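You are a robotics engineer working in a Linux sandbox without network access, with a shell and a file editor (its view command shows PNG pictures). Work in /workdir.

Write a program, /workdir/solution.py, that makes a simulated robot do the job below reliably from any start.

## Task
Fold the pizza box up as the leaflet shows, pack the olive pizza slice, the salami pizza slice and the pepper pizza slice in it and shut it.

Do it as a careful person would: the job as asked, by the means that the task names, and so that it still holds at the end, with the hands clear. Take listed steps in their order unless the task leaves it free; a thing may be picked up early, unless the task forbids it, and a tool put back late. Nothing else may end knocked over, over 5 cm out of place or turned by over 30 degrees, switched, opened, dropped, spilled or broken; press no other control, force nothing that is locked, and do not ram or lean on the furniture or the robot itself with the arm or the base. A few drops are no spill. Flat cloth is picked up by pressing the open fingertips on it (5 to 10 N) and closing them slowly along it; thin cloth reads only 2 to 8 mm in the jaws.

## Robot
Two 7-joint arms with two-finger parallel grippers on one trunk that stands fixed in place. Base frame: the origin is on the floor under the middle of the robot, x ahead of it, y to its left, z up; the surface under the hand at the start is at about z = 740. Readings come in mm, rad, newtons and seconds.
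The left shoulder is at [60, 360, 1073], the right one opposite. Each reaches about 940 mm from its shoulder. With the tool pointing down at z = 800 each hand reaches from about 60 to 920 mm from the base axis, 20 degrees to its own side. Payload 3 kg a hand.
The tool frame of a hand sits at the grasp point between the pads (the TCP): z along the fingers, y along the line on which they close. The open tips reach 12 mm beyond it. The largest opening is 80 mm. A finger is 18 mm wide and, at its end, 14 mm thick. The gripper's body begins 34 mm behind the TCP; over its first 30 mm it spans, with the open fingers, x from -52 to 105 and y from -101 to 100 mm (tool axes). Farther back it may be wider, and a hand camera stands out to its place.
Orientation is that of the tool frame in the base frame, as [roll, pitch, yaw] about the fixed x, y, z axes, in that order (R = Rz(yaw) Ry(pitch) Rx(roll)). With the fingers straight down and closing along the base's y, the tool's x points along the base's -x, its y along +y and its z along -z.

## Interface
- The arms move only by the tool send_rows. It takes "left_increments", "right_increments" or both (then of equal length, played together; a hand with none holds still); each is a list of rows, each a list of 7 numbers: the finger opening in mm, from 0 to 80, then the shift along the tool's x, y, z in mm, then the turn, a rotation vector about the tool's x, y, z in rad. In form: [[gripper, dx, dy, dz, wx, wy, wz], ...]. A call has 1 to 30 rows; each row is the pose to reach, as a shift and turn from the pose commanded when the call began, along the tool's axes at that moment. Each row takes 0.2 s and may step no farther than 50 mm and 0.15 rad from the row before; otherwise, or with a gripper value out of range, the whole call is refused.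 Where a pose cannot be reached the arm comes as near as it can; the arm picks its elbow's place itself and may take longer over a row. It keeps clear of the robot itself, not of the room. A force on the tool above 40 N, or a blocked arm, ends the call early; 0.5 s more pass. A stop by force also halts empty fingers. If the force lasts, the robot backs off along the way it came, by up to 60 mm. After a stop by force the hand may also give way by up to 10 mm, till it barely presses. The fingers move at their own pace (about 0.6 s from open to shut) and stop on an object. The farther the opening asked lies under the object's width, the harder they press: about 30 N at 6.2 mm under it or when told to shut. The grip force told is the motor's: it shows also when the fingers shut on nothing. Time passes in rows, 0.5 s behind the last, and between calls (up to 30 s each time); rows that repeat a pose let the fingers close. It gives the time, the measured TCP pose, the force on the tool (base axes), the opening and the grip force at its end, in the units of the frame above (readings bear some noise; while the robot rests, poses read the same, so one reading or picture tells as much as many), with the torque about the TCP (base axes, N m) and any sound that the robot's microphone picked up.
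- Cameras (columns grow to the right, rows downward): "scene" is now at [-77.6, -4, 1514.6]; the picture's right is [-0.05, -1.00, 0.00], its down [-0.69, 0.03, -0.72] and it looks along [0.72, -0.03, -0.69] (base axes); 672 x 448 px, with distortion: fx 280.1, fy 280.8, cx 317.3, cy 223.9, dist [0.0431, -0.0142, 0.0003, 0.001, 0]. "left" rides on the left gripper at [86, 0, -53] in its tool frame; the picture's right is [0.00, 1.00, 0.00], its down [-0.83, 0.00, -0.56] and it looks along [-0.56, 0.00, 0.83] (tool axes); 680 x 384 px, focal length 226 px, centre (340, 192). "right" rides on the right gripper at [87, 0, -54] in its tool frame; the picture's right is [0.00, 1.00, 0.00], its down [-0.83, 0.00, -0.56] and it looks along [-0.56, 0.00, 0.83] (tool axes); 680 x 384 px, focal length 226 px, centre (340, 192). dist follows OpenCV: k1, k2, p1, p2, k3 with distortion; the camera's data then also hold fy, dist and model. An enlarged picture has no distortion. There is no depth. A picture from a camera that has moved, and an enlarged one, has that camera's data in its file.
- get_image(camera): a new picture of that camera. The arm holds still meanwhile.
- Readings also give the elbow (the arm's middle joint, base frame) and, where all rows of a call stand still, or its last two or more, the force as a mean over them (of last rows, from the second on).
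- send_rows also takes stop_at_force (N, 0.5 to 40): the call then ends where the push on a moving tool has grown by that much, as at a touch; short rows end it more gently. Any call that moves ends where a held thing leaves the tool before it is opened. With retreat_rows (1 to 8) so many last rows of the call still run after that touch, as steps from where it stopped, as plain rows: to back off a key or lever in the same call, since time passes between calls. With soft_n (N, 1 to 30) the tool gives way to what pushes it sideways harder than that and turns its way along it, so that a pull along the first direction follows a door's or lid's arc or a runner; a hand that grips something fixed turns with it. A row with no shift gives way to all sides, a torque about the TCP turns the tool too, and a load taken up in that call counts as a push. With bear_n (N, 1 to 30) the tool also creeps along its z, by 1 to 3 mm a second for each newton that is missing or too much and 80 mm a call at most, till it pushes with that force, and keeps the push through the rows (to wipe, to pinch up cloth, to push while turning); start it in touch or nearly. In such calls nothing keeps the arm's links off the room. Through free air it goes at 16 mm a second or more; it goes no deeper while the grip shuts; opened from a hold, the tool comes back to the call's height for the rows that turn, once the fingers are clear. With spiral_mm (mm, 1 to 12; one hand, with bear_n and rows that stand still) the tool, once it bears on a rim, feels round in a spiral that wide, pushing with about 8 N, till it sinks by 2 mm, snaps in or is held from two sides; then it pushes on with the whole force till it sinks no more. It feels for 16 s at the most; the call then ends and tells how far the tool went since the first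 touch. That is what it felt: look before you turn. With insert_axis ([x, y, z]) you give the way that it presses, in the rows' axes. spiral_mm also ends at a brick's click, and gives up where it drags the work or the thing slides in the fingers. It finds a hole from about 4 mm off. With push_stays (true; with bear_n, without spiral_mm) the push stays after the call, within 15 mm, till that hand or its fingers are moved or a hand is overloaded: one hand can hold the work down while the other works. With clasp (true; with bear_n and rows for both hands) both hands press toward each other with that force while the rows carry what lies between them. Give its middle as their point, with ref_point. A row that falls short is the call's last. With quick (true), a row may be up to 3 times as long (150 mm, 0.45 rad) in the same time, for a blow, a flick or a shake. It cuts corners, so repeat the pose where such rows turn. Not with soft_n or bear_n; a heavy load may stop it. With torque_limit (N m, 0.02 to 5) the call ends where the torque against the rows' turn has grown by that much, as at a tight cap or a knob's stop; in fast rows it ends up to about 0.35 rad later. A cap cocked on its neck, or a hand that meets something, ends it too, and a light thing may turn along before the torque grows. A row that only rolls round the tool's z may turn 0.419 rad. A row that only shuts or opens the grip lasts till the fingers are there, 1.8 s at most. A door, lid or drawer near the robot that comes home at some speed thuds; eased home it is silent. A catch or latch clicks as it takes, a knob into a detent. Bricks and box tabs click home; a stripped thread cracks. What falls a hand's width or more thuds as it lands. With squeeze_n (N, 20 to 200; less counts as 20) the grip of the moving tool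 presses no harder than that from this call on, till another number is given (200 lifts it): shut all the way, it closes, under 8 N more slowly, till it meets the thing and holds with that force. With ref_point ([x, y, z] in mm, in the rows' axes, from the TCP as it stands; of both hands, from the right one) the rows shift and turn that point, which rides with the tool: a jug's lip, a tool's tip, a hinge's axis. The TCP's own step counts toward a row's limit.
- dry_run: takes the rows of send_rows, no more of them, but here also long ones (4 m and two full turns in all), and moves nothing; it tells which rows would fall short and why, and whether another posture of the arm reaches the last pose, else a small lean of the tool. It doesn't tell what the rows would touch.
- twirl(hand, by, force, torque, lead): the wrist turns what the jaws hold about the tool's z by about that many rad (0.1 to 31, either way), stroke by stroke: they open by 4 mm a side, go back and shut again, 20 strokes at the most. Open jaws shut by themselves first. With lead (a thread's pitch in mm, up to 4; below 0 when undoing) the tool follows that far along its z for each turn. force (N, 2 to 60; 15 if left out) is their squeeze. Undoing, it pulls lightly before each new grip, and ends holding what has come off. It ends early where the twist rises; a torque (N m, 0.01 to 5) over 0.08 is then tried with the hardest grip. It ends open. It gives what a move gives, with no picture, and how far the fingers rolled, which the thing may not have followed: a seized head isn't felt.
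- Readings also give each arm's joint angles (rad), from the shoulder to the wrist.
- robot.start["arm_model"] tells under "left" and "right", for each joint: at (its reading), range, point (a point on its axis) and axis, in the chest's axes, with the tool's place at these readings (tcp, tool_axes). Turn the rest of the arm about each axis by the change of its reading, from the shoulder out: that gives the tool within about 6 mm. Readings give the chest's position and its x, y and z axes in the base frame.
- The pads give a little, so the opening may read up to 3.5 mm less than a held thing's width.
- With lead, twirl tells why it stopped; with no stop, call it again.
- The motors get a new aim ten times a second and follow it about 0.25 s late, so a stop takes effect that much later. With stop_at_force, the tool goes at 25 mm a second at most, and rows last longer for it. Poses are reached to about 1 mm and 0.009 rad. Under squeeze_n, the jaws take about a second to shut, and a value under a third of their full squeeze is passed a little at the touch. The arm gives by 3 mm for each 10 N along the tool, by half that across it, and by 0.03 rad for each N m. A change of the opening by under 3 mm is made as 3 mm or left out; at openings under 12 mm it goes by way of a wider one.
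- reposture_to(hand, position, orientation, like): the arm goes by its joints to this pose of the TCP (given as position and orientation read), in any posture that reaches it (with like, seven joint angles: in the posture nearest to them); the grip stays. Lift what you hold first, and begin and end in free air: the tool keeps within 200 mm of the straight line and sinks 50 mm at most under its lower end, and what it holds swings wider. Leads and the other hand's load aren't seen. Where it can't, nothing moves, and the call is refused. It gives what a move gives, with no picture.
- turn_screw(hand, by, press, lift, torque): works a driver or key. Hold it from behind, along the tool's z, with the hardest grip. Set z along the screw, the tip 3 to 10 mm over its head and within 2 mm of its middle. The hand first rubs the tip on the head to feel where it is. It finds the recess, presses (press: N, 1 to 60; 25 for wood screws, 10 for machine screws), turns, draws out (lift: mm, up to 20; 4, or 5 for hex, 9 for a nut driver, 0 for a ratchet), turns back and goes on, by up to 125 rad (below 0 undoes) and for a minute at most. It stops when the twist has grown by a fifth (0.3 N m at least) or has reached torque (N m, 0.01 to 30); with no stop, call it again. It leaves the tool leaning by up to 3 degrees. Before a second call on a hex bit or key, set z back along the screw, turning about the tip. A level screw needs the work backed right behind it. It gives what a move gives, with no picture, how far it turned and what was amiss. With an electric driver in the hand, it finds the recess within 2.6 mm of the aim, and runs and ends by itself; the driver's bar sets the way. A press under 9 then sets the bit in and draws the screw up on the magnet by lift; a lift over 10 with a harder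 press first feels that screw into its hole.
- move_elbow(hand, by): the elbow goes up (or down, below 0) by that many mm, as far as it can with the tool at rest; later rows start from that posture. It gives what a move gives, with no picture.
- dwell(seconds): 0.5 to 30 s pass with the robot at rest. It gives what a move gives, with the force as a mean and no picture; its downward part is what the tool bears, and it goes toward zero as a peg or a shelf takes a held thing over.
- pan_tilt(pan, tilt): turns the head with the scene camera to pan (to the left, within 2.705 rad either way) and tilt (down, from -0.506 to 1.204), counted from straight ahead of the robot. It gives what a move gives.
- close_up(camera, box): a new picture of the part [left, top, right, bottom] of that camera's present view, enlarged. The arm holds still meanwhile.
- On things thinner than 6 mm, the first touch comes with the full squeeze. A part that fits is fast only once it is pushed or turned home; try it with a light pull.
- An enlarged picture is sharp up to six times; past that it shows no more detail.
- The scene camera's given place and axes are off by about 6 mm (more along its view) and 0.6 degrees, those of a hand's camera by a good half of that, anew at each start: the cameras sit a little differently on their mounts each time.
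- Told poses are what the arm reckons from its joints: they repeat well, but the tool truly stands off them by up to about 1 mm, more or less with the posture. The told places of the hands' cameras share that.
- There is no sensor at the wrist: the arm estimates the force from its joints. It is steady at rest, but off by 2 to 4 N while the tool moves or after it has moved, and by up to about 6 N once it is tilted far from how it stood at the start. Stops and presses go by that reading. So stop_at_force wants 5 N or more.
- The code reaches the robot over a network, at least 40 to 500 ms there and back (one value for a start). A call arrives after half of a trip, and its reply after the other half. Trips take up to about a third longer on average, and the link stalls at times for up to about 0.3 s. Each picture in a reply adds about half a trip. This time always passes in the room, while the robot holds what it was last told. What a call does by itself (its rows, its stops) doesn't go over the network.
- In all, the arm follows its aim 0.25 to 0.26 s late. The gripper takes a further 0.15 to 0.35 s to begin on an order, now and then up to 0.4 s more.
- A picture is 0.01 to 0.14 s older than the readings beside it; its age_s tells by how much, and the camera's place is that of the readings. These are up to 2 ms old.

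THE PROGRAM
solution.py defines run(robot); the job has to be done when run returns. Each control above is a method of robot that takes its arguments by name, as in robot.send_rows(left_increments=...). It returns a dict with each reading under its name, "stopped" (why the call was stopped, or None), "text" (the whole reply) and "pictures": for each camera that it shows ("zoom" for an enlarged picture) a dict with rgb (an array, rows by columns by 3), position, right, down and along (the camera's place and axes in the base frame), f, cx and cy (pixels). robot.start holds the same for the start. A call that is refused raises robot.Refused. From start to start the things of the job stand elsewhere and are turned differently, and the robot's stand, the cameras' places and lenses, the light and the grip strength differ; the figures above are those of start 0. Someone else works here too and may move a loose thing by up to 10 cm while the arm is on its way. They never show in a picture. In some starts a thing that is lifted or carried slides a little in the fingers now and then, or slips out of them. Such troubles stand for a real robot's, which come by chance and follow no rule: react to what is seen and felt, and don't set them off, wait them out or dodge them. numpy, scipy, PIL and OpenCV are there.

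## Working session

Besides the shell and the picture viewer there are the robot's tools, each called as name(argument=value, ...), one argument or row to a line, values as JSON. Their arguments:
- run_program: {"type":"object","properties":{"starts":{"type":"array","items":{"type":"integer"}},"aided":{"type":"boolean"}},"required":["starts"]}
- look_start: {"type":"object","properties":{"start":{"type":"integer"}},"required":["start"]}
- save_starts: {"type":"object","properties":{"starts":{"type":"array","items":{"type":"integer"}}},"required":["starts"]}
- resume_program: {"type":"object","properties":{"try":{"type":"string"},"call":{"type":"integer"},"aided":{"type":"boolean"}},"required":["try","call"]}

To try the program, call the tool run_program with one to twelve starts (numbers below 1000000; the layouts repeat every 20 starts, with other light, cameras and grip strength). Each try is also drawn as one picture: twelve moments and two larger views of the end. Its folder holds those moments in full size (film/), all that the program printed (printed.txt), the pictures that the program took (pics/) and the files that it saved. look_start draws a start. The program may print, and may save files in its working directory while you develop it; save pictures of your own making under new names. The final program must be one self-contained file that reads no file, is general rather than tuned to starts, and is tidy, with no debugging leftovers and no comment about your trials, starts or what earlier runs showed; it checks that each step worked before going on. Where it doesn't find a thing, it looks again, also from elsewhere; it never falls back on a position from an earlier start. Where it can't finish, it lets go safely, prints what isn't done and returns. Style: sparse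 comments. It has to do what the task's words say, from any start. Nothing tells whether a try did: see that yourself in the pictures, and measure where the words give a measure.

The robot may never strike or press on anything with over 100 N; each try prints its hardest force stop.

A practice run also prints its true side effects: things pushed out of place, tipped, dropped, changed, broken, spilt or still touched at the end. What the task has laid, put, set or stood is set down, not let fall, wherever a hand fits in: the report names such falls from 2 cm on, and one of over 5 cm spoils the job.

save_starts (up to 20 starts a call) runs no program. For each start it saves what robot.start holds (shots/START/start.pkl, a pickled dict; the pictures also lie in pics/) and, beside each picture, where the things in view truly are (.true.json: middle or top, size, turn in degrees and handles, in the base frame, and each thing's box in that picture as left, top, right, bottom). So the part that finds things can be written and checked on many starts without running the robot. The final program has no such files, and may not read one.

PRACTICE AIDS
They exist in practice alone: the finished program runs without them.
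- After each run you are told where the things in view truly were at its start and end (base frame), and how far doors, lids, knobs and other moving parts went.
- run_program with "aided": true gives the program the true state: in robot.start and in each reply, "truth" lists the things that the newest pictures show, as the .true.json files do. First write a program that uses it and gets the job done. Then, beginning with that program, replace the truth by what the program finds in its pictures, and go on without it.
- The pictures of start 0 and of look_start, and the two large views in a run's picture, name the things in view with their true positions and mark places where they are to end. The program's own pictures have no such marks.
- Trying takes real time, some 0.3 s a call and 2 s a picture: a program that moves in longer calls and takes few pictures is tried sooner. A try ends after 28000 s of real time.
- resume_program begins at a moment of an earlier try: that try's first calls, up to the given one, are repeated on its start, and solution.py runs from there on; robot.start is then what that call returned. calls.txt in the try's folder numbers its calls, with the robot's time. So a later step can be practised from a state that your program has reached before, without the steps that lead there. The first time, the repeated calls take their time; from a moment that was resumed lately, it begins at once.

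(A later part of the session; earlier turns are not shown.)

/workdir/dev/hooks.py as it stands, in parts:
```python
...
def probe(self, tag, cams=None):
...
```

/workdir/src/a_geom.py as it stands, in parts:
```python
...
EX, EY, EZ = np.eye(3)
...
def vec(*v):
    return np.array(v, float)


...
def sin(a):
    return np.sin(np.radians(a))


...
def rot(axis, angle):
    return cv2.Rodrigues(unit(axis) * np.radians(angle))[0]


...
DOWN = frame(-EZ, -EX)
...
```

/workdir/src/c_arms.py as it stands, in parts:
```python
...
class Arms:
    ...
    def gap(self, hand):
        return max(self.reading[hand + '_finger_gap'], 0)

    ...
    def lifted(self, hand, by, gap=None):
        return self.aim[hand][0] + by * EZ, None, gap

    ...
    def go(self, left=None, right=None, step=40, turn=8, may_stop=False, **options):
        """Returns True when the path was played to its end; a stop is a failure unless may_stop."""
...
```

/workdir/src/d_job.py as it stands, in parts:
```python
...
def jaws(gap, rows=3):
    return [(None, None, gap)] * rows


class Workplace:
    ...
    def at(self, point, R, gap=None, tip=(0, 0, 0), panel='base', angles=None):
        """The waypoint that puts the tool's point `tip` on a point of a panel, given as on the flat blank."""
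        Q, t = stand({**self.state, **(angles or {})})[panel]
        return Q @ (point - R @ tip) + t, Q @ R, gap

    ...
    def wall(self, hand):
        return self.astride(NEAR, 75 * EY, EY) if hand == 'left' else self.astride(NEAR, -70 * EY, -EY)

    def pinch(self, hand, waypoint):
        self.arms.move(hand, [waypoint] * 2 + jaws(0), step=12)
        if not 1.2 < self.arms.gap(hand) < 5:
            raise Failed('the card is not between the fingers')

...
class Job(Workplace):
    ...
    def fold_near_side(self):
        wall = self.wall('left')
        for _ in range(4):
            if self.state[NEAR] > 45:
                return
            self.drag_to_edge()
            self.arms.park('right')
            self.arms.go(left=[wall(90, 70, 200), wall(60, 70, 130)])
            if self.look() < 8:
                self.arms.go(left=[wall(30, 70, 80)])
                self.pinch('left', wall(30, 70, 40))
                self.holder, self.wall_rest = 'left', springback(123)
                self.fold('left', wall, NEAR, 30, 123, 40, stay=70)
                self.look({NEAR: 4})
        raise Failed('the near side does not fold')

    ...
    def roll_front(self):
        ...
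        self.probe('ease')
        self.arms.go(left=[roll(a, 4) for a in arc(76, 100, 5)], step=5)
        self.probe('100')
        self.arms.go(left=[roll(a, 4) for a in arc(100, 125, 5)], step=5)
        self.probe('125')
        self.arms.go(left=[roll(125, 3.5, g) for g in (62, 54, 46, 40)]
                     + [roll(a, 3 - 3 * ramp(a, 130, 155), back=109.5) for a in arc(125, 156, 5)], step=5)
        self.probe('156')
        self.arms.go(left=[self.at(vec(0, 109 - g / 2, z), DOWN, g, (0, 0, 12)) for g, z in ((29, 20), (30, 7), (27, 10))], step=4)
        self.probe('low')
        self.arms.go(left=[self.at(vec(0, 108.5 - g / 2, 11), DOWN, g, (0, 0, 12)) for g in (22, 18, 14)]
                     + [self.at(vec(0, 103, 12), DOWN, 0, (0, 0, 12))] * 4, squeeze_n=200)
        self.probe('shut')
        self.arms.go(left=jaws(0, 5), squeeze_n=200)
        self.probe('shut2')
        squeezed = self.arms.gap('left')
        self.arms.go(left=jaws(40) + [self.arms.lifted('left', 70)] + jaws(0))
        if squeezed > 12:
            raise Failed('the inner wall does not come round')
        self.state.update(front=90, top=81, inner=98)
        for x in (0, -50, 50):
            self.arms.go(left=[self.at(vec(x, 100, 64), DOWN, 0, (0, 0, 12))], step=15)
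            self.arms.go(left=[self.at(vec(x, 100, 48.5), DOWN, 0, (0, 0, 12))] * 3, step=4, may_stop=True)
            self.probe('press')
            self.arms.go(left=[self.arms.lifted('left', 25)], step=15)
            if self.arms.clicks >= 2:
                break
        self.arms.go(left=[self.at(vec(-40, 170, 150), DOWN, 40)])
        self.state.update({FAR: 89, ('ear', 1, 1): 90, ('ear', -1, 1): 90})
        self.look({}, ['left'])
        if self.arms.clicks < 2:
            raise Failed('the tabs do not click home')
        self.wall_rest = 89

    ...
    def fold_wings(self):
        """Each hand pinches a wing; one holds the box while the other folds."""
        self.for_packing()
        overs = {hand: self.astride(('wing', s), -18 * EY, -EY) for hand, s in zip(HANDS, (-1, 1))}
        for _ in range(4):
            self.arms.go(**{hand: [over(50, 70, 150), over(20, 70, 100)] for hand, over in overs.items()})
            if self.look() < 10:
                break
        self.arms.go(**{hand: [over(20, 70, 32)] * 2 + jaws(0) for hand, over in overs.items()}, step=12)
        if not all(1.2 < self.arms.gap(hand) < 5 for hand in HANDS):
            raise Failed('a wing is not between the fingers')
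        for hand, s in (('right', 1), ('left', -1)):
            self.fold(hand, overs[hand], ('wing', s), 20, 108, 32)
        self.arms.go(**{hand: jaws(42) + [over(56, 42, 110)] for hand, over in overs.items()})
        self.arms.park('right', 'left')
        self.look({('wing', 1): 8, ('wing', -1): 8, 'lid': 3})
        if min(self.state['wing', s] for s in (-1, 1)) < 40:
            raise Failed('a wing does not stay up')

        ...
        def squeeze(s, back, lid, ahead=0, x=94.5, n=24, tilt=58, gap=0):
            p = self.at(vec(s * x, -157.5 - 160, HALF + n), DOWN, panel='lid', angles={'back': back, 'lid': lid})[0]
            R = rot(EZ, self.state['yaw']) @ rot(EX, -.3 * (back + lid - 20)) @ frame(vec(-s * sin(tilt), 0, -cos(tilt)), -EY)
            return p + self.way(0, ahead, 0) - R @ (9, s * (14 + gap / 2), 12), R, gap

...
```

run_program(
  starts=[0,7,17,2],
  aided=true,
)

```text
start 0: the program ran to its end; ended at 214 s after 97 calls; force stops 0; side effects: pizza box right side is still touched; picture: runs/059_start0/film.png
truly, at the start (base frame, mm): pizza box middle [697.0, -176.0, 741.0], turned -169.0 degrees; olive pizza slice middle [666.0, 205.0, 753.0], turned -103.0 degrees; pizza box inside top [697.0, -178.0, 743.0], turned -169.0 degrees; salami pizza slice middle [748.0, 191.0, 753.0], turned -100.0 degrees; pepper pizza slice middle [831.0, 177.0, 753.0], turned -97.0 degrees; pizza box right side middle [572.0, -200.0, 741.0], turned to 0.0 degrees (shut 90.0, open 0.0); pizza box right front ear middle [547.0, -70.0, 741.0], turned to -0.0 degrees (shut 90.0, open 0.0); pizza box right back ear middle [596.0, -329.0, 741.0], turned to 0.0 degrees (shut 90.0, open 0.0); pizza tray middle [748.0, 191.0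, 745.0], turned -100.0 degrees; pizza box front wall middle [672.0, -46.0, 741.0], turned to -0.0 degrees (shut 90.0, open 0.0); pizza box wall top middle [666.0, -18.0, 741.0], turned to -0.0 degrees (shut 90.0, open 0.0); pizza box inner wall middle [661.0, 10.0, 741.0], turned to 0.0 degrees (shut 90.0, open 0.0); pizza box back wall middle [721.0, -306.0, 741.0], turned to -0.0 degrees (shut 90.0, open 0.0); pizza box right lid wing middle [631.0, -456.0, 741.0], turned to 0.0 degrees (shut 90.0, open 0.0); pizza box left side middle [821.0, -152.0, 741.0], turned to 0.0 degrees (shut 90.0, open 0.0)
truly, at the end (base frame, mm): pizza box middle [644.0, -175.0, 742.0], turned 180.0 degrees; olive pizza slice middle [666.0, 205.0, 753.0], turned -103.0 degrees; pizza box inside top [644.0, -177.0, 744.0], turned 180.0 degrees; salami pizza slice middle [748.0, 191.0, 753.0], turned -100.0 degrees; pepper pizza slice middle [831.0, 177.0, 753.0], turned -97.0 degrees; pizza box inner wall middle [645.0, -60.0, 801.0], turned to 44.6 degrees (shut 90.0, open 0.0); pizza box wall top middle [645.0, -37.0, 785.0], turned to 54.9 degrees (shut 90.0, open 0.0); pizza box right back ear middle [540.0, -306.0, 768.0], turned to 0.0 degrees (shut 90.0, open 0.0); pizza box right side middle [541.0, -175.0, 768.0], turned to 87.3 degrees (shut 90.0, open 0.0); pizza box front wall middle [644.0, -52.0, 762.0], turned to 50.3 degrees (shut 90.0, open 0.0); pizza box right front ear middle [571.0, -69.0, 770.0], turned to 85.0 degrees (shut 90.0, open 0.0); pizza box left front ear middle [719.0, -69.0, 770.0], turned to 83.4 degrees (shut 90.0, open 0.0); pizza box back wall middle [643.0, -308.0, 742.0], turned to 0.2 degrees (shut 90.0, open 0.0); pizza box left side middle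 [747.0, -176.0, 767.0], turned to 85.3 degrees (shut 90.0, open 0.0); pizza box right lid wing middle [525.0, -437.0, 742.0], turned to 0.4 degrees (shut 90.0, open 0.0); pizza box lid middle [642.0, -435.0, 742.0], turned to -0.0 degrees (shut 90.0, open 0.0)
truly, parts that move: pizza box right side turns from 90 (shut) to 0 (open) degrees: 0 at the start, 0 to 90 on the way, 87.3 at the end; pizza box right front ear turns from 90 (shut) to 0 (open) degrees: -0 at the start, -0.3 to 145.7 on the way, 85 at the end; pizza box right back ear turns from 90 (shut) to 0 (open) degrees: 0 at the start, 0 to 0 on the way, 0 at the end; pizza box front wall turns from 90 (shut) to 0 (open) degrees: -0 at the start, -0.8 to 90.7 on the way, 50.3 at the end; pizza box wall top turns from 90 (shut) to 0 (open) degrees: -0 at the start, -0 to 96.8 on the way, 54.9 at the end; pizza box inner wall turns from 90 (shut) to 0 (open) degrees: 0 at the start, 0 to 81.8 on the way, 44.6 at the end; pizza box back wall turns from 90 (shut) to 0 (open) degrees: -0 at the start, -3.5 to 0.5 on the way, 0.2 at the end; pizza box right lid wing turns from 90 (shut) to 0 (open) degrees: 0 at the start, 0 to 0.4 on the way, 0.4 at the end
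ABORT roll_front Failed('the inner wall does not come round') [('roll_front', 933)] [0.803, 0.855, -0.213, 1.417, 0.208, 0.892, 0.524] [-0.372, 0.508, 0.506, 2.37, -0.728, 0.367, -0.801]

start 7: the program ran to its end; ended at 211 s after 111 calls; force stops 0; side effects: pizza box right side is still touched; picture: runs/059_start7/film.png
truly, at the start (base frame, mm): pizza box middle [659.0, -110.0, 741.0], turned -162.0 degrees; olive pizza slice middle [881.0, 267.0, 753.0], turned 119.0 degrees; pizza box inside top [659.0, -112.0, 743.0], turned -162.0 degrees; salami pizza slice middle [810.0, 222.0, 753.0], turned 122.0 degrees; pepper pizza slice middle [739.0, 177.0, 753.0], turned 125.0 degrees; pizza box right back ear middle [580.0, -275.0, 741.0], turned to 0.0 degrees (shut 90.0, open 0.0); pizza box right side middle [538.0, -150.0, 741.0], turned to 0.0 degrees (shut 90.0, open 0.0); pizza box back wall middle [700.0, -236.0, 741.0], turned to -0.0 degrees (shut 90.0, open 0.0); pizza box right lid wing middle [630.0, -396.0, 741.0], turned to 0.0 degrees (shut 90.0, open 0.0); pizza box right front ear middle [496.0, -25.0, 741.0], turned to -0.0 degrees (shut 90.0, open 0.0); pizza box inner wall middle [599.0, 70.0, 741.0], turned to 0.0 degrees (shut 90.0, open 0.0); pizza box lid middle [741.0, -356.0, 741.0], turned to 0.0 degrees (shut 90.0, open 0.0); pizza box front wall middle [617.0, 15.0, 741.0], turned to -0.0 degrees (shut 90.0, open 0.0); pizza box wall top middle [608.0, 43.0, 741.0], turned to -0.0 degrees (shut 90.0, open 0.0); pizza box left back ear middle [821.0, -195.0, 741.0], turned to 0.0 degrees (shut 90.0, open 0.0); pizza tray middle [810.0, 222.0, 745.0], turned 122.0 degrees
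truly, at the end (base frame, mm): pizza box middle [646.0, -186.0, 742.0], turned 180.0 degrees; olive pizza slice middle [881.0, 267.0, 753.0], turned 119.0 degrees; pizza box inside top [646.0, -188.0, 743.0], turned 180.0 degrees; salami pizza slice middle [810.0, 222.0, 753.0], turned 122.0 degrees; pepper pizza slice middle [739.0, 177.0, 753.0], turned 125.0 degrees; pizza box right back ear middle [543.0, -317.0, 767.0], turned to 0.0 degrees (shut 90.0, open 0.0); pizza box right side middle [544.0, -185.0, 767.0], turned to 88.2 degrees (shut 90.0, open 0.0); pizza box wall top middle [647.0, -82.0, 794.0], turned to 69.9 degrees (shut 90.0, open 0.0); pizza box back wall middle [646.0, -318.0, 742.0], turned to 0.0 degrees (shut 90.0, open 0.0); pizza box right front ear middle [574.0, -82.0, 768.0], turned to 89.8 degrees (shut 90.0, open 0.0); pizza box front wall middle [647.0, -79.0, 767.0], turned to 89.7 degrees (shut 90.0, open 0.0); pizza box inner wall middle [647.0, -87.0, 770.0], turned to 107.2 degrees (shut 90.0, open 0.0); pizza box right lid wing middle [527.0, -448.0, 742.0], turned to 0.3 degrees (shut 90.0, open 0.0); pizza box left side middle [749.0, -187.0, 767.0], turned to 88.3 degrees (shut 90.0, open 0.0); pizza box lid middle [645.0, -445.0, 742.0], turned to 0.0 degrees (shut 90.0, open 0.0); pizza box left back ear middle [755.0, -318.0, 767.0], turned to -13.8 degrees (shut 90.0, open 0.0)
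truly, parts that move: pizza box right back ear turns from 90 (shut) to 0 (open) degrees: 0 at the start, 0 to 0 on the way, 0 at the end; pizza box right side turns from 90 (shut) to 0 (open) degrees: 0 at the start, 0 to 89.5 on the way, 88.2 at the end; pizza box back wall turns from 90 (shut) to 0 (open) degrees: -0 at the start, -3.6 to 0.4 on the way, 0 at the end; pizza box right lid wing turns from 90 (shut) to 0 (open) degrees: 0 at the start, 0 to 0.3 on the way, 0.3 at the end; pizza box right front ear turns from 90 (shut) to 0 (open) degrees: -0 at the start, -0.3 to 146.2 on the way, 89.8 at the end; pizza box inner wall turns from 90 (shut) to 0 (open) degrees: 0 at the start, 0 to 108.8 on the way, 107.2 at the end; pizza box lid turns from 90 (shut) to 0 (open) degrees: 0 at the start, -1.9 to 0.2 on the way, 0 at the end; pizza box front wall turns from 90 (shut) to 0 (open) degrees: -0 at the start, -1.7 to 90.9 on the way, 89.7 at the end
L13 roll_front (648,-187,-0) d=(2.4,-1.0,-0.5) tilt=0 ok=0.82 n=2 front=91/90 top=81/70 inner=98/107 sn=88/88 enF=90/90 sf=90/88 efF=90/90 efB=-14 0.4s 
ABORT roll_front Failed('the tabs do not click home') [('roll_front', 946)] [0.805, 0.574, -0.229, 1.752, 0.168, 0.831, 0.49] [-0.372, 0.506, 0.487, 2.367, -0.695, 0.365, -0.848]

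start 17: the program ran to its end; ended at 46 s after 31 calls; force stops 0; side effects: pizza box right side is still touched; picture: runs/059_start17/film.png
truly, at the start (base frame, mm): pizza box middle [706.0, 4.0, 741.0], turned -175.0 degrees; olive pizza slice middle [743.0, 392.0, 753.0], turned -142.0 degrees; pizza box inside top [706.0, 2.0, 743.0], turned -175.0 degrees; salami pizza slice middle [798.0, 329.0, 753.0], turned -139.0 degrees; pepper pizza slice middle [853.0, 265.0, 753.0], turned -136.0 degrees; pizza box right side middle [580.0, -7.0, 741.0], turned to 0.0 degrees (shut 90.0, open 0.0); pizza box right back ear middle [591.0, -139.0, 741.0], turned to 0.0 degrees (shut 90.0, open 0.0); pizza box right front ear middle [568.0, 125.0, 741.0], turned to -0.0 degrees (shut 90.0, open 0.0); pizza box back wall middle [718.0, -128.0, 741.0], turned to -0.0 degrees (shut 90.0, open 0.0); pizza box inner wall middle [690.0, 192.0, 741.0], turned to 0.0 degrees (shut 90.0, open 0.0); pizza box right lid wing middle [612.0, -268.0, 741.0], turned to 0.0 degrees (shut 90.0, open 0.0); pizza tray middle [798.0, 329.0, 745.0], turned -139.0 degrees; pizza box wall top middle [692.0, 164.0, 741.0], turned to -0.0 degrees (shut 90.0, open 0.0); pizza box front wall middle [695.0, 135.0, 741.0], turned to -0.0 degrees (shut 90.0, open 0.0); pizza box lid middle [729.0, -255.0, 741.0], turned to 0.0 degrees (shut 90.0, open 0.0); pizza box left side middle [833.0, 15.0, 741.0], turned to 0.0 degrees (shut 90.0, open 0.0)
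truly, at the end (base frame, mm): pizza box middle [681.0, -23.0, 745.0], turned -177.0 degrees; olive pizza slice middle [743.0, 392.0, 753.0], turned -142.0 degrees; pizza box inside top [681.0, -24.0, 747.0], turned -177.0 degrees; salami pizza slice middle [798.0, 329.0, 753.0], turned -139.0 degrees; pepper pizza slice middle [853.0, 265.0, 753.0], turned -136.0 degrees; pizza box right front ear middle [548.0, 103.0, 754.0], turned to 0.0 degrees (shut 90.0, open 0.0); pizza box right side middle [555.0, -29.0, 755.0], turned to 14.0 degrees (shut 90.0, open 0.0); pizza box front wall middle [674.0, 110.0, 745.0], turned to 0.1 degrees (shut 90.0, open 0.0); pizza box wall top middle [673.0, 138.0, 745.0], turned to 0.0 degrees (shut 90.0, open 0.0); pizza box inner wall middle [671.0, 167.0, 745.0], turned to 0.0 degrees (shut 90.0, open 0.0); pizza box right back ear middle [562.0, -161.0, 756.0], turned to 0.0 degrees (shut 90.0, open 0.0); pizza box back wall middle [688.0, -155.0, 746.0], turned to -0.3 degrees (shut 90.0, open 0.0); pizza box left front ear middle [801.0, 116.0, 742.0], turned to 0.2 degrees (shut 90.0, open 0.0); pizza box left side middle [808.0, -16.0, 742.0], turned to 1.5 degrees (shut 90.0, open 0.0); pizza box right lid wing middle [578.0, -291.0, 749.0], turned to 0.0 degrees (shut 90.0, open 0.0); pizza box left back ear middle [815.0, -148.0, 743.0], turned to 0.0 degrees (shut 90.0, open 0.0)
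truly, parts that move: pizza box right side turns from 90 (shut) to 0 (open) degrees: 0 at the start, 0 to 14 on the way, 14 at the end; pizza box right back ear turns from 90 (shut) to 0 (open) degrees: 0 at the start, 0 to 0 on the way, 0 at the end; pizza box right front ear turns from 90 (shut) to 0 (open) degrees: -0 at the start, -0 to -0 on the way, 0 at the end; pizza box back wall turns from 90 (shut) to 0 (open) degrees: -0 at the start, -0.3 to -0 on the way, -0.3 at the end; pizza box inner wall turns from 90 (shut) to 0 (open) degrees: 0 at the start, 0 to 0 on the way, 0 at the end; pizza box right lid wing turns from 90 (shut) to 0 (open) degrees: 0 at the start, 0 to 0 on the way, 0 at the end; pizza box wall top turns from 90 (shut) to 0 (open) degrees: -0 at the start, -0 to -0 on the way, 0 at the end; pizza box front wall turns from 90 (shut) to 0 (open) degrees: -0 at the start, -0 to 0.1 on the way, 0.1 at the end
ABORT fold_near_side Failed('the card is not between the fingers') [('fold_near_side', 791), ('pinch', 658)] [1.108, 0.681, -0.363, 2.178, -2.107, 0.693, 1.403] [-0.117, -0.361, -0.024, 2.482, -0.01, 1.019, -0.134]

start 2: the program ran to its end; ended at 253 s after 116 calls; force stops 0; side effects: pizza box right side is still touched; picture: runs/059_start2/film.png
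truly, at the start (base frame, mm): pizza box middle [661.0, -41.0, 741.0], turned 162.0 degrees; olive pizza slice middle [870.0, 467.0, 753.0], turned 146.0 degrees; pizza box inside top [661.0, -43.0, 743.0], turned 162.0 degrees; salami pizza slice middle [826.0, 395.0, 753.0], turned 149.0 degrees; pepper pizza slice middle [782.0, 323.0, 753.0], turned 152.0 degrees; pizza box back wall middle [620.0, -167.0, 741.0], turned to -0.0 degrees (shut 90.0, open 0.0); pizza box right back ear middle [500.0, -127.0, 741.0], turned to 0.0 degrees (shut 90.0, open 0.0); pizza box lid middle [581.0, -288.0, 741.0], turned to -0.0 degrees (shut 90.0, open 0.0); pizza box left back ear middle [741.0, -206.0, 741.0], turned to 0.0 degrees (shut 90.0, open 0.0); pizza box right lid wing middle [468.0, -255.0, 741.0], turned to 0.0 degrees (shut 90.0, open 0.0); pizza box right side middle [540.0, -2.0, 741.0], turned to 0.0 degrees (shut 90.0, open 0.0); pizza box left lid wing middle [691.0, -328.0, 741.0], turned to 0.0 degrees (shut 90.0, open 0.0); pizza box left side middle [782.0, -81.0, 741.0], turned to 0.0 degrees (shut 90.0, open 0.0); pizza box right front ear middle [582.0, 124.0, 741.0], turned to -0.0 degrees (shut 90.0, open 0.0); pizza tray middle [826.0, 395.0, 745.0], turned 149.0 degrees; pizza box lid flap middle [543.0, -404.0, 741.0], turned to 0.0 degrees (shut 90.0, open 0.0)
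truly, at the end (base frame, mm): pizza box middle [637.0, -173.0, 742.0], turned 180.0 degrees; olive pizza slice middle [870.0, 467.0, 753.0], turned 146.0 degrees; pizza box inside top [637.0, -175.0, 743.0], turned 180.0 degrees; salami pizza slice middle [826.0, 395.0, 753.0], turned 149.0 degrees; pepper pizza slice middle [782.0, 323.0, 753.0], turned 152.0 degrees; pizza box right back ear middle [535.0, -305.0, 768.0], turned to 0.0 degrees (shut 90.0, open 0.0); pizza box right side middle [535.0, -173.0, 768.0], turned to 88.3 degrees (shut 90.0, open 0.0); pizza box wall top middle [638.0, -70.0, 794.0], turned to 70.0 degrees (shut 90.0, open 0.0); pizza box back wall middle [637.0, -306.0, 742.0], turned to -0.2 degrees (shut 90.0, open 0.0); pizza box right front ear middle [565.0, -70.0, 768.0], turned to 89.6 degrees (shut 90.0, open 0.0); pizza box front wall middle [638.0, -66.0, 767.0], turned to 89.7 degrees (shut 90.0, open 0.0); pizza box inner wall middle [638.0, -74.0, 770.0], turned to 107.0 degrees (shut 90.0, open 0.0); pizza box right lid wing middle [519.0, -436.0, 742.0], turned to 0.0 degrees (shut 90.0, open 0.0); pizza box left side middle [740.0, -174.0, 767.0], turned to 88.3 degrees (shut 90.0, open 0.0); pizza box lid middle [636.0, -433.0, 742.0], turned to 0.1 degrees (shut 90.0, open 0.0); pizza box left back ear middle [747.0, -304.0, 767.0], turned to -15.6 degrees (shut 90.0, open 0.0)
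truly, parts that move: pizza box back wall turns from 90 (shut) to 0 (open) degrees: -0 at the start, -3.6 to 0.5 on the way, -0.2 at the end; pizza box right back ear turns from 90 (shut) to 0 (open) degrees: 0 at the start, 0 to 0 on the way, 0 at the end; pizza box lid turns from 90 (shut) to 0 (open) degrees: -0 at the start, -2.1 to 0.2 on the way, 0.1 at the end; pizza box left back ear turns from 90 (shut) to 0 (open) degrees: 0 at the start, -34.8 to 0.1 on the way, -15.6 at the end; pizza box right lid wing turns from 90 (shut) to 0 (open) degrees: 0 at the start, 0 to 0 on the way, 0 at the end; pizza box right side turns from 90 (shut) to 0 (open) degrees: 0 at the start, 0 to 90.1 on the way, 88.3 at the end; pizza box left lid wing turns from 90 (shut) to 0 (open) degrees: 0 at the start, 0 to 0.5 on the way, 0.5 at the end; pizza box left side turns from 90 (shut) to 0 (open) degrees: 0 at the start, 0 to 150.5 on the way, 88.3 at the end
L13 roll_front (638,-173,-0) d=(1.2,0.0,-0.3) tilt=0 ok=0.95 n=2 front=90/90 top=81/70 inner=98/107 sn=88/88 enF=90/90 sf=89/88 efF=90/90 efB=-16 0.4s 
ABORT roll_front Failed('the tabs do not click home') [('roll_front', 946)] [0.796, 0.531, -0.222, 1.826, 0.157, 0.794, 0.492] [-0.443, 0.527, 0.576, 2.37, -0.782, 0.401, -0.763]
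```

```bash
cd /workdir && cut -c1-200 runs/059_start17/log.txt | tail -22; for s in 0 7 2; do echo; grep -n "==" runs/059_start$s/log.txt | head -1; tail -22 runs/059_start$s/log.txt | cut -c1-170; done
```

```text
[6]   mv [('l', 10, ([639.5, 159.9, 960.8]), ([1.8, 0.2, 0.1]), 80.0), ('r', 10, ([ 639.2, -359.2,  960.9]), ([-0.3,  0.2,  0.6]), 80.0)] 11.5
[9]   mv [('l', 10, ([589.4,  70.8, 960.1]), ([ 3.2,  1. , -1.2]), 80.0), ('r', 10, ([ 589.5, -269.7,  960.3]), ([-0.7, -1.4,  0.6]), 80.0)] 14.8
[15] S1 slices o[ 1.3 -2. ]-0 s[ 0.9 -2.5]-0 p[ 0.8 -1.7]-0
[16] S2 slices
[18] == survey t=23 n=18 edge=551.0 tray=175
[19]   mv [('r', 13, ([731.2, -67.1, 845.2]), ([ 1.4, -1.3,  1.3]), 80.0)] 26.2
[20] L1 drag_to_edge (706,2,5) d=(0.0,-2.5,0.0) tilt=0 ok=1.00 n=1  0.3s 
[21]   mv [('r', 2, ([731.7, -66.6, 768.8]), ([ 0.7, -1.4,  0.4]), 80.0)] 27.8
[22]   mv [('r', 4, ([732.1, -66.5, 758. ]), ([-0.2, -3.4,  7.5]), 80.0)] 29.3
[23]   mv [('r', 9, ([ 675.7, -109.1,  757.9]), ([4.1, 1. , 7.4]), 79.8)] 31.7
[24]   mv [('r', 7, ([ 673.7, -110.5,  883.2]), ([ 0.3, -0.4, -0.6]), 80.0)] 33.8
[25] L2 drag_to_edge (671,-23,4) d=(0.1,-2.2,-0.2) tilt=0 ok=1.00 n=1  0.3s 
[27]   mv [('l', 15, ([500.1,  40.5, 854.3]), ([ 3.4, -0.7,  1.9]), 69.9)] 40.3
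[28] L3 fold_near_side (671,-23,4) d=(-0.0,-2.0,-0.1) tilt=0 ok=1.00 n=1  0.3s 
[29]   mv [('l', 4, ([495.9,  40.4, 781.4]), ([ 1.8, -0.7,  2.3]), 69.9)] 42.2
[30]   mv [('l', 8, ([530. ,  42.4, 762.1]), ([ 2.9, -0.9,  1.9]), 5.2)] 45.6

5:[18] == survey t=25 n=18 edge=502.0 tray=101
[74] == fold_front_ears t=162 n=74
[75]   mv [('r', 1, ([ 535.9, -245. ,  780.6]), ([-0.5,  0.6,  0.7]), 2.9)] 163.2
[76]   mv [('l', 7, ([585.5,  42.9, 845.3]), ([-2.9,  0. , -0.3]), 79.9)] 165.3
[77]   mv [('r', 6, ([ 545.3, -245.2,  843.7]), ([-0.2, -0.2, -1.2]), 2.9)] 167.2
[78]   mv [('l', 9, ([585.7,   2.8, 785.3]), ([-1.3,  0.7,  0.3]), 79.9)] 169.7
[79]   mv [('r', 7, ([ 536.5, -245.4,  780.7]), ([-0.6,  1.1,  2.8]), 2.9)] 172.8
[80]   mv [('l', 24, ([592.2,  -8.3, 814.5]), ([-2.8, -0.7,  0.6]), 79.9)] 178.5
[81]   mv [('l', 9, ([630.8,  54.8, 889.9]), ([-0.6,  0.5,  0. ]), 70.0)] 181.0
[83] L12 raise_front (643,-176,-0) d=(3.4,-1.3,-0.4) tilt=1 ok=0.88 n=2 front=34/34 sn=88/88 enF=83/82 sf=82/80 efF=80/80 efB=-15 1.2s 
[84] == raise_front t=184 n=84
[85]   mv [('r', 1, ([ 540.4, -246. ,  781.2]), ([ 0.5,  0.5, -0.4]), 2.9)] 185.0
[86]   mv [('l', 6, ([645.3, 102.7, 790.3]), ([-1.4, -0.5,  0.6]), 70.0)] 186.9
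[87]   mv [('l', 30, ([645.4, -64.7, 827.5]), ([0.3, 4.5, 3.7]), 69.1)] 193.6
[88]   mv [('l', 4, ([645.3, -71.5, 806.6]), ([-1.2,  2.1,  7.5]), 69.5)] 195.2
[89]   mv [('l', 6, ([644.1, -64.6, 820.2]), ([-0.8, -0.6,  2.3]), 69.8)] 197.1
[90]   mv [('l', 5, ([643.9, -67.8, 804.3]), ([-1.6, -1.6,  5.7]), 70.0)] 198.8
[91]   mv [('l', 5, ([643.6, -64.7, 793.6]), ([-1.5, -4. ,  7.2]), 70.4)] 200.5
[92]   mv [('l', 11, ([644.9, -79.2, 785.2]), ([-0.5, -1.2, 11.2]), 23.2)] 203.4
[93]   mv [('l', 8, ([644.3, -80.4, 761.7]), ([-0.2, -0.4,  1.5]), 26.5)] 206.3
[94]   mv [('l', 7, ([643.6, -75.2, 763.7]), ([-0.3, -4.9,  1.6]), 21.1)] 208.4
[95]   mv [('l', 5, ([643.6, -75. , 763.7]), ([-0.4, -4.9,  1.4]), 20.9)] 210.1
[96]   mv [('l', 8, ([643.8, -73. , 833.7]), ([ 0. , -1.3,  1. ]), 0.0)] 213.7

5:[18] == survey t=22 n=18 edge=501.0 tray=87
[89]   mv [('l', 4, ([649. , -81.2, 807.4]), ([-2.6,  4.1,  9.1]), 68.9)] 178.2
[90]   mv [('l', 6, ([647.7, -74.9, 820.1]), ([-3. , -0.2,  1.7]), 69.7)] 179.9
[91]   mv [('l', 5, ([647.1, -77.8, 804.6]), ([-1.9, -0.7,  5.7]), 69.7)] 181.5
[92]   mv [('l', 5, ([647.4, -73.9, 792.2]), ([-3.3, -1. ,  7.6]), 69.7)] 183.0
[93]   mv [('l', 11, ([648.3, -89.3, 784.6]), ([-3.1,  0.9, 10.7]), 23.6)] 185.8
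[94]   mv [('l', 8, ([647.8, -90.9, 761.9]), ([ 1.5, -1. ,  0. ]), 27.2)] 188.2
[94]    stop: stopped in row 8 (left hand): the held thing left the tool; the commanded pose is now the 
[95]   mv [('l', 1, ([647.8, -90.9, 762. ]), ([ 0.6, -1. ,  0.6]), 27.2)] 189.0
[96]   mv [('l', 7, ([648.1, -83. , 763. ]), ([-0.4,  1.9, -1.7]), 9.2)] 191.5
[97]   mv [('l', 5, ([648.1, -83. , 763. ]), ([-0.5,  1.8, -1.7]), 9.2)] 193.0
[98]   mv [('l', 8, ([647.3, -83.2, 834.1]), ([-1. , -0.1,  1.9]), 0.0)] 196.4
[99]   mv [('l', 2, ([647.4, -85.9, 816.4]), ([-0.9,  0.4,  2.2]), 0.0)] 197.3
[100]   mv [('l', 6, ([648.6, -87.1, 807.7]), ([-5.4,  3.6, 12.1]), 0.0)] 199.1
[101]   mv [('l', 2, ([647.6, -87. , 825.4]), ([-0.4, -0.1, -1.8]), 0.0)] 200.1
[102]   mv [('l', 4, ([597.4, -85.8, 816.3]), ([ 0. , -0.2,  0.9]), 0.0)] 201.4
[103]   mv [('l', 6, ([598. , -86.2, 807.6]), ([-5.5,  2.2, 14.6]), 0.0)] 203.2
[104]   mv [('l', 2, ([597.8, -85.9, 825.7]), ([-1.5, -0.3,  0.2]), 0.0)] 204.2
[105]   mv [('l', 7, ([697.2, -87.2, 816.1]), ([-1.2, -1.4,  1.3]), 0.0)] 206.1
[106]   mv [('l', 6, ([697.9, -87.7, 807.7]), ([-4.5,  4.1, 11.6]), 0.0)] 207.9
[107]   mv [('l', 2, ([697.3, -87.3, 825.3]), ([-1. ,  0.3,  0.5]), 0.0)] 209.0
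[108]   mv [('l', 4, ([608.2, -15.7, 890.5]), ([0.3, 0.9, 0.5]), 40.0)] 210.5
[110] L13 roll_front (648,-187,-0) d=(2.4,-1.0,-0.5) tilt=0 ok=0.82 n=2 front=91/90 top=81/70 inner=98/107 sn=88/88 enF=90/90 sf=90/88 efF=90/90 efB=-14 0.4s 

11:[24] == survey t=36 n=24 edge=500.0 tray=240
[94]   mv [('l', 4, ([639.6, -68.1, 807.3]), ([-0.5,  5.6,  9.3]), 69.1)] 213.8
[95]   mv [('l', 6, ([638.2, -61.7, 820. ]), ([-0.1,  1.2, -0.3]), 69.8)] 215.8
[96]   mv [('l', 5, ([638.4, -65. , 804.1]), ([-3.6,  1.6,  6.7]), 69.8)] 217.6
[97]   mv [('l', 5, ([638.3, -61.4, 793.2]), ([-2.3,  0.2,  7.9]), 70.2)] 219.4
[98]   mv [('l', 11, ([639.4, -76.8, 783.8]), ([-0.4,  0.4,  9.4]), 23.8)] 222.9
[99]   mv [('l', 8, ([638.9, -77.6, 762.1]), ([2. , 3.2, 1.6]), 26.3)] 225.5
[99]    stop: stopped in row 8 (left hand): the held thing left the tool; the commanded pose is now the 
[100]   mv [('l', 1, ([638.8, -77.7, 762.3]), ([0.3, 1.8, 1. ]), 26.3)] 226.5
[101]   mv [('l', 7, ([638.7, -69.7, 764. ]), ([1.9, 4.5, 0.4]), 9.4)] 229.4
[102]   mv [('l', 5, ([639. , -69.8, 763.9]), ([2.1, 4.2, 0.5]), 9.4)] 231.2
[103]   mv [('l', 8, ([638.5, -70.1, 833.5]), ([1.1, 1.3, 1.4]), 0.0)] 234.8
[104]   mv [('l', 2, ([638.8, -73.5, 816.1]), ([1., 1., 2.]), 0.0)] 236.0
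[105]   mv [('l', 6, ([639. , -73.7, 807.9]), ([-3.6,  3.9, 15.6]), 0.0)] 237.9
[106]   mv [('l', 2, ([638.4, -73.1, 824.7]), ([ 0.7,  0.4, -1. ]), 0.0)] 239.1
[107]   mv [('l', 4, ([588.9, -73.3, 816.4]), ([1. , 0.8, 0.5]), 0.0)] 240.7
[108]   mv [('l', 6, ([588.8, -73.8, 807.8]), ([-4.7,  4. , 14.6]), 0.0)] 242.7
[109]   mv [('l', 2, ([588.7, -72.7, 825.4]), ([ 0. ,  0.9, -1.2]), 0.0)] 244.0
[110]   mv [('l', 7, ([687.9, -73.6, 815.6]), ([-0.7,  0.2,  0.8]), 0.0)] 246.2
[111]   mv [('l', 6, ([689.1, -74.1, 807.8]), ([-2.7,  3.4, 13.3]), 0.0)] 248.2
[112]   mv [('l', 2, ([688.5, -73.3, 825.3]), ([ 1.2,  0.4, -0.4]), 0.0)] 249.3
[113]   mv [('l', 4, ([598.5,  -2.9, 889.5]), ([ 1.3, -0.9,  0. ]), 40.0)] 250.9
[115] L13 roll_front (638,-173,-0) d=(1.2,0.0,-0.3) tilt=0 ok=0.95 n=2 front=90/90 top=81/70 inner=98/107 sn=88/88 enF=90/90 sf=89/88 efF=90/90 efB=-16 0.4s 
```

```bash
cd /workdir && python3 - <<'E'
from PIL import Image
import glob
ims=[Image.open(f'runs/059_start{s}/abort.png') for s in (0,7,17)]+[Image.open(sorted(glob.glob('runs/059_start17/film/*'))[-1])]
m=Image.new('RGB',(1200,800))
for i,im in enumerate(ims):
    k=min(600/im.width,400/im.height); m.paste(im.resize((int(im.width*k),int(im.height*k)),Image.LANCZOS),(i%2*600,i//2*400))
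m.save('m.png')
E
grep -A28 "== raise_front" runs/053_start0/log.txt | cut -c1-200 | grep -v " mv " ; grep -n "edge" dev/*.py | grep -i "17\|EDGE" | head -5; ls runs/059_start17/pics | head -30
```

```text
dev/hooks.py:77:        robot.say(f'== {name} t={job.arms.reading["time_s"]:.0f} n={robot.n}' + (f' edge={job.edge} tray={job.tray_side:.0f}' if name == 'survey' else ''), loud=LOUD > 1 or name == STAGES[-1])
000_left.json
000_left.png
000_right.json
000_right.png
000_scene.json
000_scene.png
004_scene.json
004_scene.png
005_zoom.json
005_zoom.png
008_left.json
008_left.png
009_right.json
009_right.png
011_left.json
011_left.png
012_right.json
012_right.png
016_zoom.json
016_zoom.png
017_zoom.json
017_zoom.png
018_zoom.json
018_zoom.png
023_zoom.json
023_zoom.png
029_zoom.json
029_zoom.png
033_zoom.json
033_zoom.png
```

View /workdir/m.png

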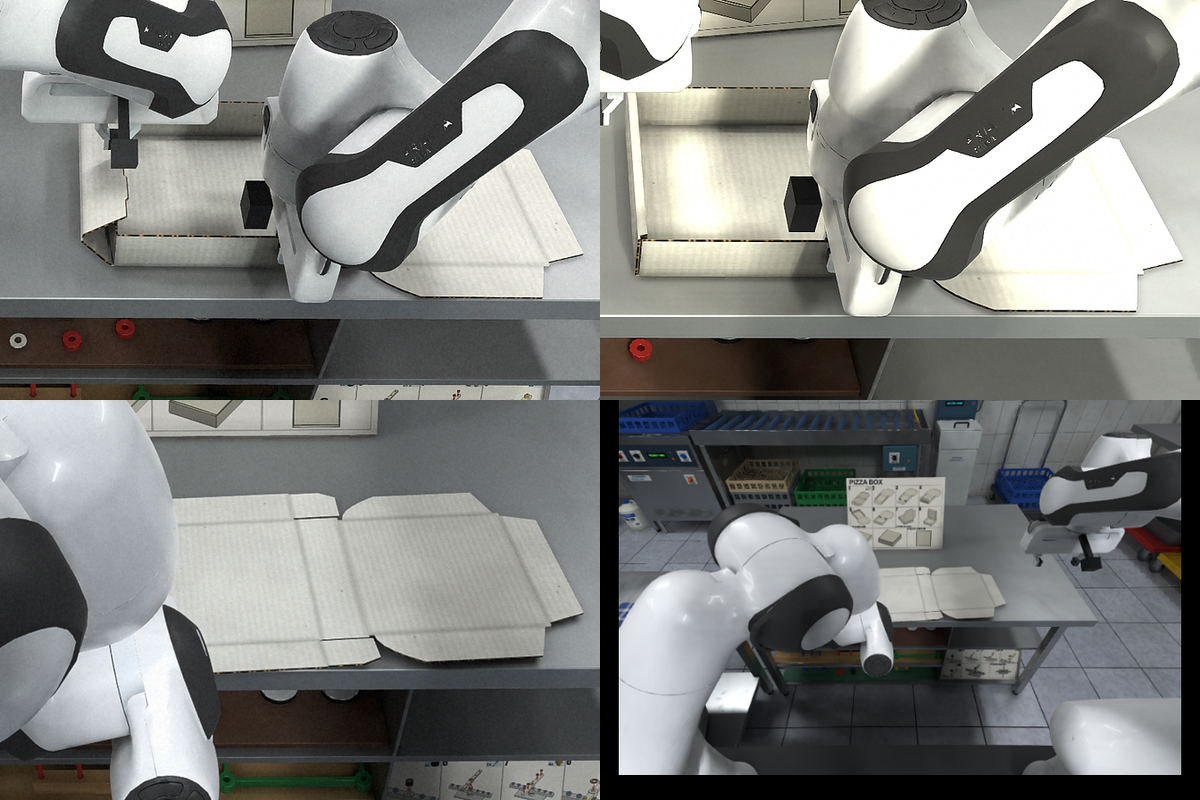

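```bash
cd /workdir
for s in 0 7 2; do grep -B5 "== fold_near" runs/059_start$s/log.txt | cut -c1-150; done
python3 - <<'E'
s=open('src/d_job.py').read()
a=s.index("        self.arms.go(left=[self.at(vec(0, 109 - g / 2, z), DOWN, g, (0, 0, 12)) for g, z in ((29, 20)")
b=s.index("        squeezed = self.arms.gap('left')")
s=s[:a]+'''        def squeeze(width, z, lean, gap=None):
            return self.at(vec(0, 108.5 - width - 18 * sin(max(lean, 0)), z), rot(EX, lean) @ DOWN, width if gap is None else gap, (0, -width / 2, 12))

        self.arms.go(left=[squeeze(*at) for at in ((29, 22, 6), (31, 9, 11))], step=4, turn=3)
        self.probe('low')
        self.arms.go(left=[squeeze(*at) for at in ((27, 10.5, 8), (23, 12, 5), (19, 13.5, 1))], step=3, turn=2, squeeze_n=200)
        self.probe('mid')
        self.arms.go(left=[squeeze(*at) for at in ((16, 14.5, -2, 0), (14, 15.5, -5, 0), (12, 16, -6, 0), (12, 16, -6, 0))], step=3, turn=1, squeeze_n=200)
        self.probe('shut')
        self.arms.go(left=[squeeze(10, 15, 0, 0)] * 4, turn=2, squeeze_n=200)
        self.probe('shut2')
'''+s[b:]
s=s.replace('''            self.arms.go(left=[self.at(vec(x, 100, 48.5), DOWN, 0, (0, 0, 12))] * 3, step=4, may_stop=True)
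''','''            self.arms.go(left=[self.at(vec(x, 100, 55), DOWN, 0, (0, 0, 12))], step=4)
            self.arms.go(left=jaws(0, 8), bear_n=30, may_stop=True)
''')
s=s.replace('''            self.arms.go(left=[self.arms.lifted('left', 25)], step=15)
            if self.arms.clicks''','''            self.arms.go(left=[self.arms.lifted('left', 25)], step=15)
            if self.arms.clicks''')
open('src/d_job.py','w').write(s)
E
PROBE="roll_front" python3 dev/build.py "roll_front" 2 059_start0 raise_front; grep -h "" runs/024*/printed.txt | tail -5 | cut -c1-400
```

```text
[28] L3 fold_near_side (634,-147,9) d=(0.4,-1.3,0.3) tilt=0 ok=1.00 n=1  0.2s 
[29]   mv [('l', 4, ([ 453.8, -100.9,  781.5]), ([ 0.5, -1. ,  0.7]), 70.0)] 47.0
[30]   mv [('l', 8, ([488.6, -94.9, 761.6]), ([ 2.2, -3. ,  3.4]), 3.1)] 50.6
[31]   mv [('l', 26, ([507.3, -94.4, 786.7]), ([-3.9,  1.4, 15.8]), 2.3)] 56.5
[32] L4 fold_near_side (638,-148,10) d=(0.7,-1.1,-0.4) tilt=0 ok=0.99 n=1 sn=70/69 0.3s 
[33] == fold_near_side t=58 n=33
[28] L3 fold_near_side (635,-112,18) d=(0.5,-1.8,-0.1) tilt=0 ok=1.00 n=1  0.2s 
[29]   mv [('l', 4, ([449.2, -93. , 782. ]), ([-0.2,  2. ,  0.4]), 70.0)] 38.5
[30]   mv [('l', 8, ([482.6, -81.7, 762.3]), ([0.6, 1.3, 3.7]), 2.9)] 41.7
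[31]   mv [('l', 26, ([501.2, -78.6, 786.8]), ([-3. ,  0.4, 14.3]), 2.3)] 47.4
[32] L4 fold_near_side (638,-112,18) d=(1.2,-1.4,0.1) tilt=0 ok=1.00 n=1 sn=70/69 0.3s 
[33] == fold_near_side t=49 n=33
[34] L3 fold_near_side (583,-59,-20) d=(-0.6,-0.7,0.0) tilt=0 ok=0.99 n=1  0.3s 
[35]   mv [('l', 4, ([449.,  69., 782.]), ([1.2, 0.2, 0.5]), 69.8)] 61.2
[36]   mv [('l', 8, ([481. ,  58.1, 761.7]), ([0.8, 0.8, 1.3]), 4.3)] 65.3
[37]   mv [('l', 26, ([501.3,  49.9, 787. ]), ([-1.8,  4.7, 18.7]), 2.5)] 72.2
[38] L4 fold_near_side (588,-61,-20) d=(-0.5,-1.0,0.2) tilt=0 ok=0.98 n=1 sn=69/69 0.4s 
[39] == fold_near_side t=74 n=39
/workdir/runs/059_start0 {'survey': '18', 'fold_near_side': '33', 'fold_far_side': '49', 'fold_front_ears': '74', 'raise_front': '84'}
[68] 1 press box [ 2. -3.  1.] 180.0 0 FW=90 IW=98 WT=81 | l [  1.  102.6  54.4] F[-13.    4.8  25.9]
      ['stopped', 'text', 'time_s', 'chest position', 'chest axes', 'head pan, tilt', 'heard', 'stops so far', 'truth', 'pictures'] time_s: 173.0 left_position: [634.0, -67.7, 806.4] left_orientation: [3.119, 0.0
[70] 2 free box [ 2. -2.  1.] 180.0 0 FW=90 IW=98 WT=81 | l [  0.4 202.2 145.1] F[-2.9  1.3 -0.5]
      ['stopped', 'text', 'time_s', 'chest position', 'chest axes', 'head pan, tilt', 'stops so far', 'truth', 'pictures'] time_s: 175.9 left_position: [633.4, 31.8, 897.1] left_orientation: [3.11, -0.00
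== checkpoint lock2 after call 71
```

```bash
cd /workdir && python3 - <<'E'
s=open('src/d_job.py').read()
s=s.replace("108.5 - width - 18 * sin(max(lean, 0))","108.5 - width + 18 * sin(max(lean, 0))")
s=s.replace("self.pinch('left', wall(30, 70, 40))","self.pinch('left', wall(30, 70, 35))")
s=s.replace("if not 1.2 < self.arms.gap(hand) < 5:","if not 1.2 < self.arms.gap(hand) < 7:")
s=s.replace("if not all(1.2 < self.arms.gap(hand) < 5 for","if not all(1.2 < self.arms.gap(hand) < 7 for")
open('src/d_job.py','w').write(s)
E
PROBE="roll_front" python3 dev/build.py "roll_front" 2 059_start0 raise_front
```

```text
/workdir/runs/059_start0 {'survey': '18', 'fold_near_side': '33', 'fold_far_side': '49', 'fold_front_ears': '74', 'raise_front': '84'}
```

resume_program(
  try="059_start0",
  call=84,
  aided=true,
)

```text
start 0: the program ran to its end; ended at 232 s after 32 calls; force stops 0; side effects: pizza box right side is still touched; picture: runs/060_start0/film.png
truly, at the start (base frame, mm): pizza box middle [697.0, -176.0, 741.0], turned -169.0 degrees; olive pizza slice middle [666.0, 205.0, 753.0], turned -103.0 degrees; pizza box inside top [697.0, -178.0, 743.0], turned -169.0 degrees; salami pizza slice middle [748.0, 191.0, 753.0], turned -100.0 degrees; pepper pizza slice middle [831.0, 177.0, 753.0], turned -97.0 degrees; pizza box right side middle [572.0, -200.0, 741.0], turned to 0.0 degrees (shut 90.0, open 0.0); pizza box right front ear middle [547.0, -70.0, 741.0], turned to -0.0 degrees (shut 90.0, open 0.0); pizza box right back ear middle [596.0, -329.0, 741.0], turned to 0.0 degrees (shut 90.0, open 0.0); pizza tray middle [748.0, 191.0, 745.0], turned -100.0 degrees; pizza box front wall middle [672.0, -46.0, 741.0],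 turned to -0.0 degrees (shut 90.0, open 0.0); pizza box wall top middle [666.0, -18.0, 741.0], turned to -0.0 degrees (shut 90.0, open 0.0); pizza box inner wall middle [661.0, 10.0, 741.0], turned to 0.0 degrees (shut 90.0, open 0.0); pizza box back wall middle [721.0, -306.0, 741.0], turned to -0.0 degrees (shut 90.0, open 0.0); pizza box right lid wing middle [631.0, -456.0, 741.0], turned to 0.0 degrees (shut 90.0, open 0.0); pizza box left side middle [821.0, -152.0, 741.0], turned to 0.0 degrees (shut 90.0, open 0.0)
truly, at the end (base frame, mm): pizza box middle [643.0, -176.0, 742.0], turned 180.0 degrees; olive pizza slice middle [666.0, 205.0, 753.0], turned -103.0 degrees; pizza box inside top [643.0, -178.0, 744.0], turned 180.0 degrees; salami pizza slice middle [748.0, 191.0, 753.0], turned -100.0 degrees; pepper pizza slice middle [831.0, 177.0, 753.0], turned -97.0 degrees; pizza box right back ear middle [540.0, -307.0, 767.0], turned to 0.0 degrees (shut 90.0, open 0.0); pizza box right side middle [541.0, -175.0, 767.0], turned to 89.1 degrees (shut 90.0, open 0.0); pizza box wall top middle [643.0, -73.0, 793.0], turned to 89.2 degrees (shut 90.0, open 0.0); pizza box back wall middle [642.0, -308.0, 742.0], turned to -0.0 degrees (shut 90.0, open 0.0); pizza box right front ear middle [571.0, -72.0, 768.0], turned to 89.6 degrees (shut 90.0, open 0.0); pizza box front wall middle [643.0, -69.0, 768.0], turned to 89.4 degrees (shut 90.0, open 0.0); pizza box inner wall middle [643.0, -76.0, 768.0], turned to 90.0 degrees (shut 90.0, open 0.0); pizza box right lid wing middle [524.0, -438.0, 742.0], turned to 0.2 degrees (shut 90.0, open 0.0); pizza box left side middle [744.0, -177.0, 768.0], turned to 89.2 degrees (shut 90.0, open 0.0); pizza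 box lid middle [641.0, -435.0, 742.0], turned to 0.0 degrees (shut 90.0, open 0.0); pizza box left back ear middle [751.0, -308.0, 768.0], turned to -15.2 degrees (shut 90.0, open 0.0)
truly, parts that move: pizza box right side turns from 90 (shut) to 0 (open) degrees: 0 at the start, 0 to 90 on the way, 89.1 at the end; pizza box right front ear turns from 90 (shut) to 0 (open) degrees: -0 at the start, -0.3 to 145.7 on the way, 89.6 at the end; pizza box right back ear turns from 90 (shut) to 0 (open) degrees: 0 at the start, 0 to 0 on the way, 0 at the end; pizza box front wall turns from 90 (shut) to 0 (open) degrees: -0 at the start, -0.8 to 90.7 on the way, 89.4 at the end; pizza box wall top turns from 90 (shut) to 0 (open) degrees: -0 at the start, -0 to 96.4 on the way, 89.2 at the end; pizza box inner wall turns from 90 (shut) to 0 (open) degrees: 0 at the start, 0 to 110.2 on the way, 90 at the end; pizza box back wall turns from 90 (shut) to 0 (open) degrees: -0 at the start, -3.5 to 0.5 on the way, -0 at the end; pizza box right lid wing turns from 90 (shut) to 0 (open) degrees: 0 at the start, 0 to 0.2 on the way, 0.2 at the end
  P1 98 box[ 0.7 -2.7  2. ] front=91 top=75 inner=18 sn=88 enF=94 sf=87 efF=98 |l[  1.4 104.8  54.4] F[-0.9  1.5  6.8] g69.7/0.1 tilt=0
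  P2 ease box[0.6 0.3 2. ] front=88 top=64 inner=13 sn=88 enF=90 sf=87 efF=90 |l[ -0.4 111.9  68.1] F[-1.2 -1.3  3.4] g69.8/0.1 tilt=0
  P3 100 box[0.6 0.3 2. ] front=89 top=81 inner=16 sn=88 enF=90 sf=88 efF=92 |l[ -0.7 108.8  52. ] F[-2.4 -0.9  6.2] g70.0/0.7 tilt=0
  P4 125 box[-0.4  0.3  2. ] front=89 top=94 inner=24 sn=89 enF=90 sf=90 efF=91 |l[ -0.3 111.4  41.3] F[-1.6 -2.7  7.7] g70.4/1.0 tilt=0
  P5 156 box[-1.4  0.2  2. ] front=89 top=96 inner=43 sn=90 enF=91 sf=90 efF=90 |l[ 1.4 96.4 35.3] F[-2.6 -1.8 14.9] g24.7/7.6 tilt=0
  P6 low box[-1.4  0.2  2. ] front=90 top=96 inner=62 sn=90 enF=91 sf=90 efF=90 |l[ 1.1 96.8 14.9] F[-0.4  1.6  7.6] g30.1/4.0 tilt=0
  P7 mid box[-0.4  0.3  2. ] front=90 top=71 inner=101 sn=88 enF=91 sf=88 efF=91 |l[  0.8 100.   14.7] F[-1.  -0.9  3.3] g19.3/1.6 tilt=0
  P8 shut box[-0.4  0.3  2. ] front=90 top=70 inner=110 sn=88 enF=90 sf=88 efF=90 |l[  0.4 103.1  14.8] F[-1.1 -0.9 -0.7] g9.9/30.5 tilt=0
  P9 shut2 box[-0.4  0.3  2. ] front=90 top=76 inner=104 sn=89 enF=90 sf=89 efF=90 |l[  0.5 104.   14.7] F[-1.2 -1.3  0.5] g9.4/29.9 tilt=0
   ! heard: click, click
  P10 press box[-0.3 -0.7  2. ] front=91 top=89 inner=90 sn=89 enF=91 sf=89 efF=90 |l[ 1.  99.1 54.2] F[-11.4   5.6  29.6] g0.0/21.7 tilt=0
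L1 roll_front (644,-177,-0) d=(1.4,-1.0,-0.5) tilt=0 ok=0.92 n=2 front=92/89 top=81/89 inner=98/90 sn=89/89 enF=90/90 sf=89/89 efF=90/90 efB=-15 0.5s 
== roll_front t=232 n=32
```

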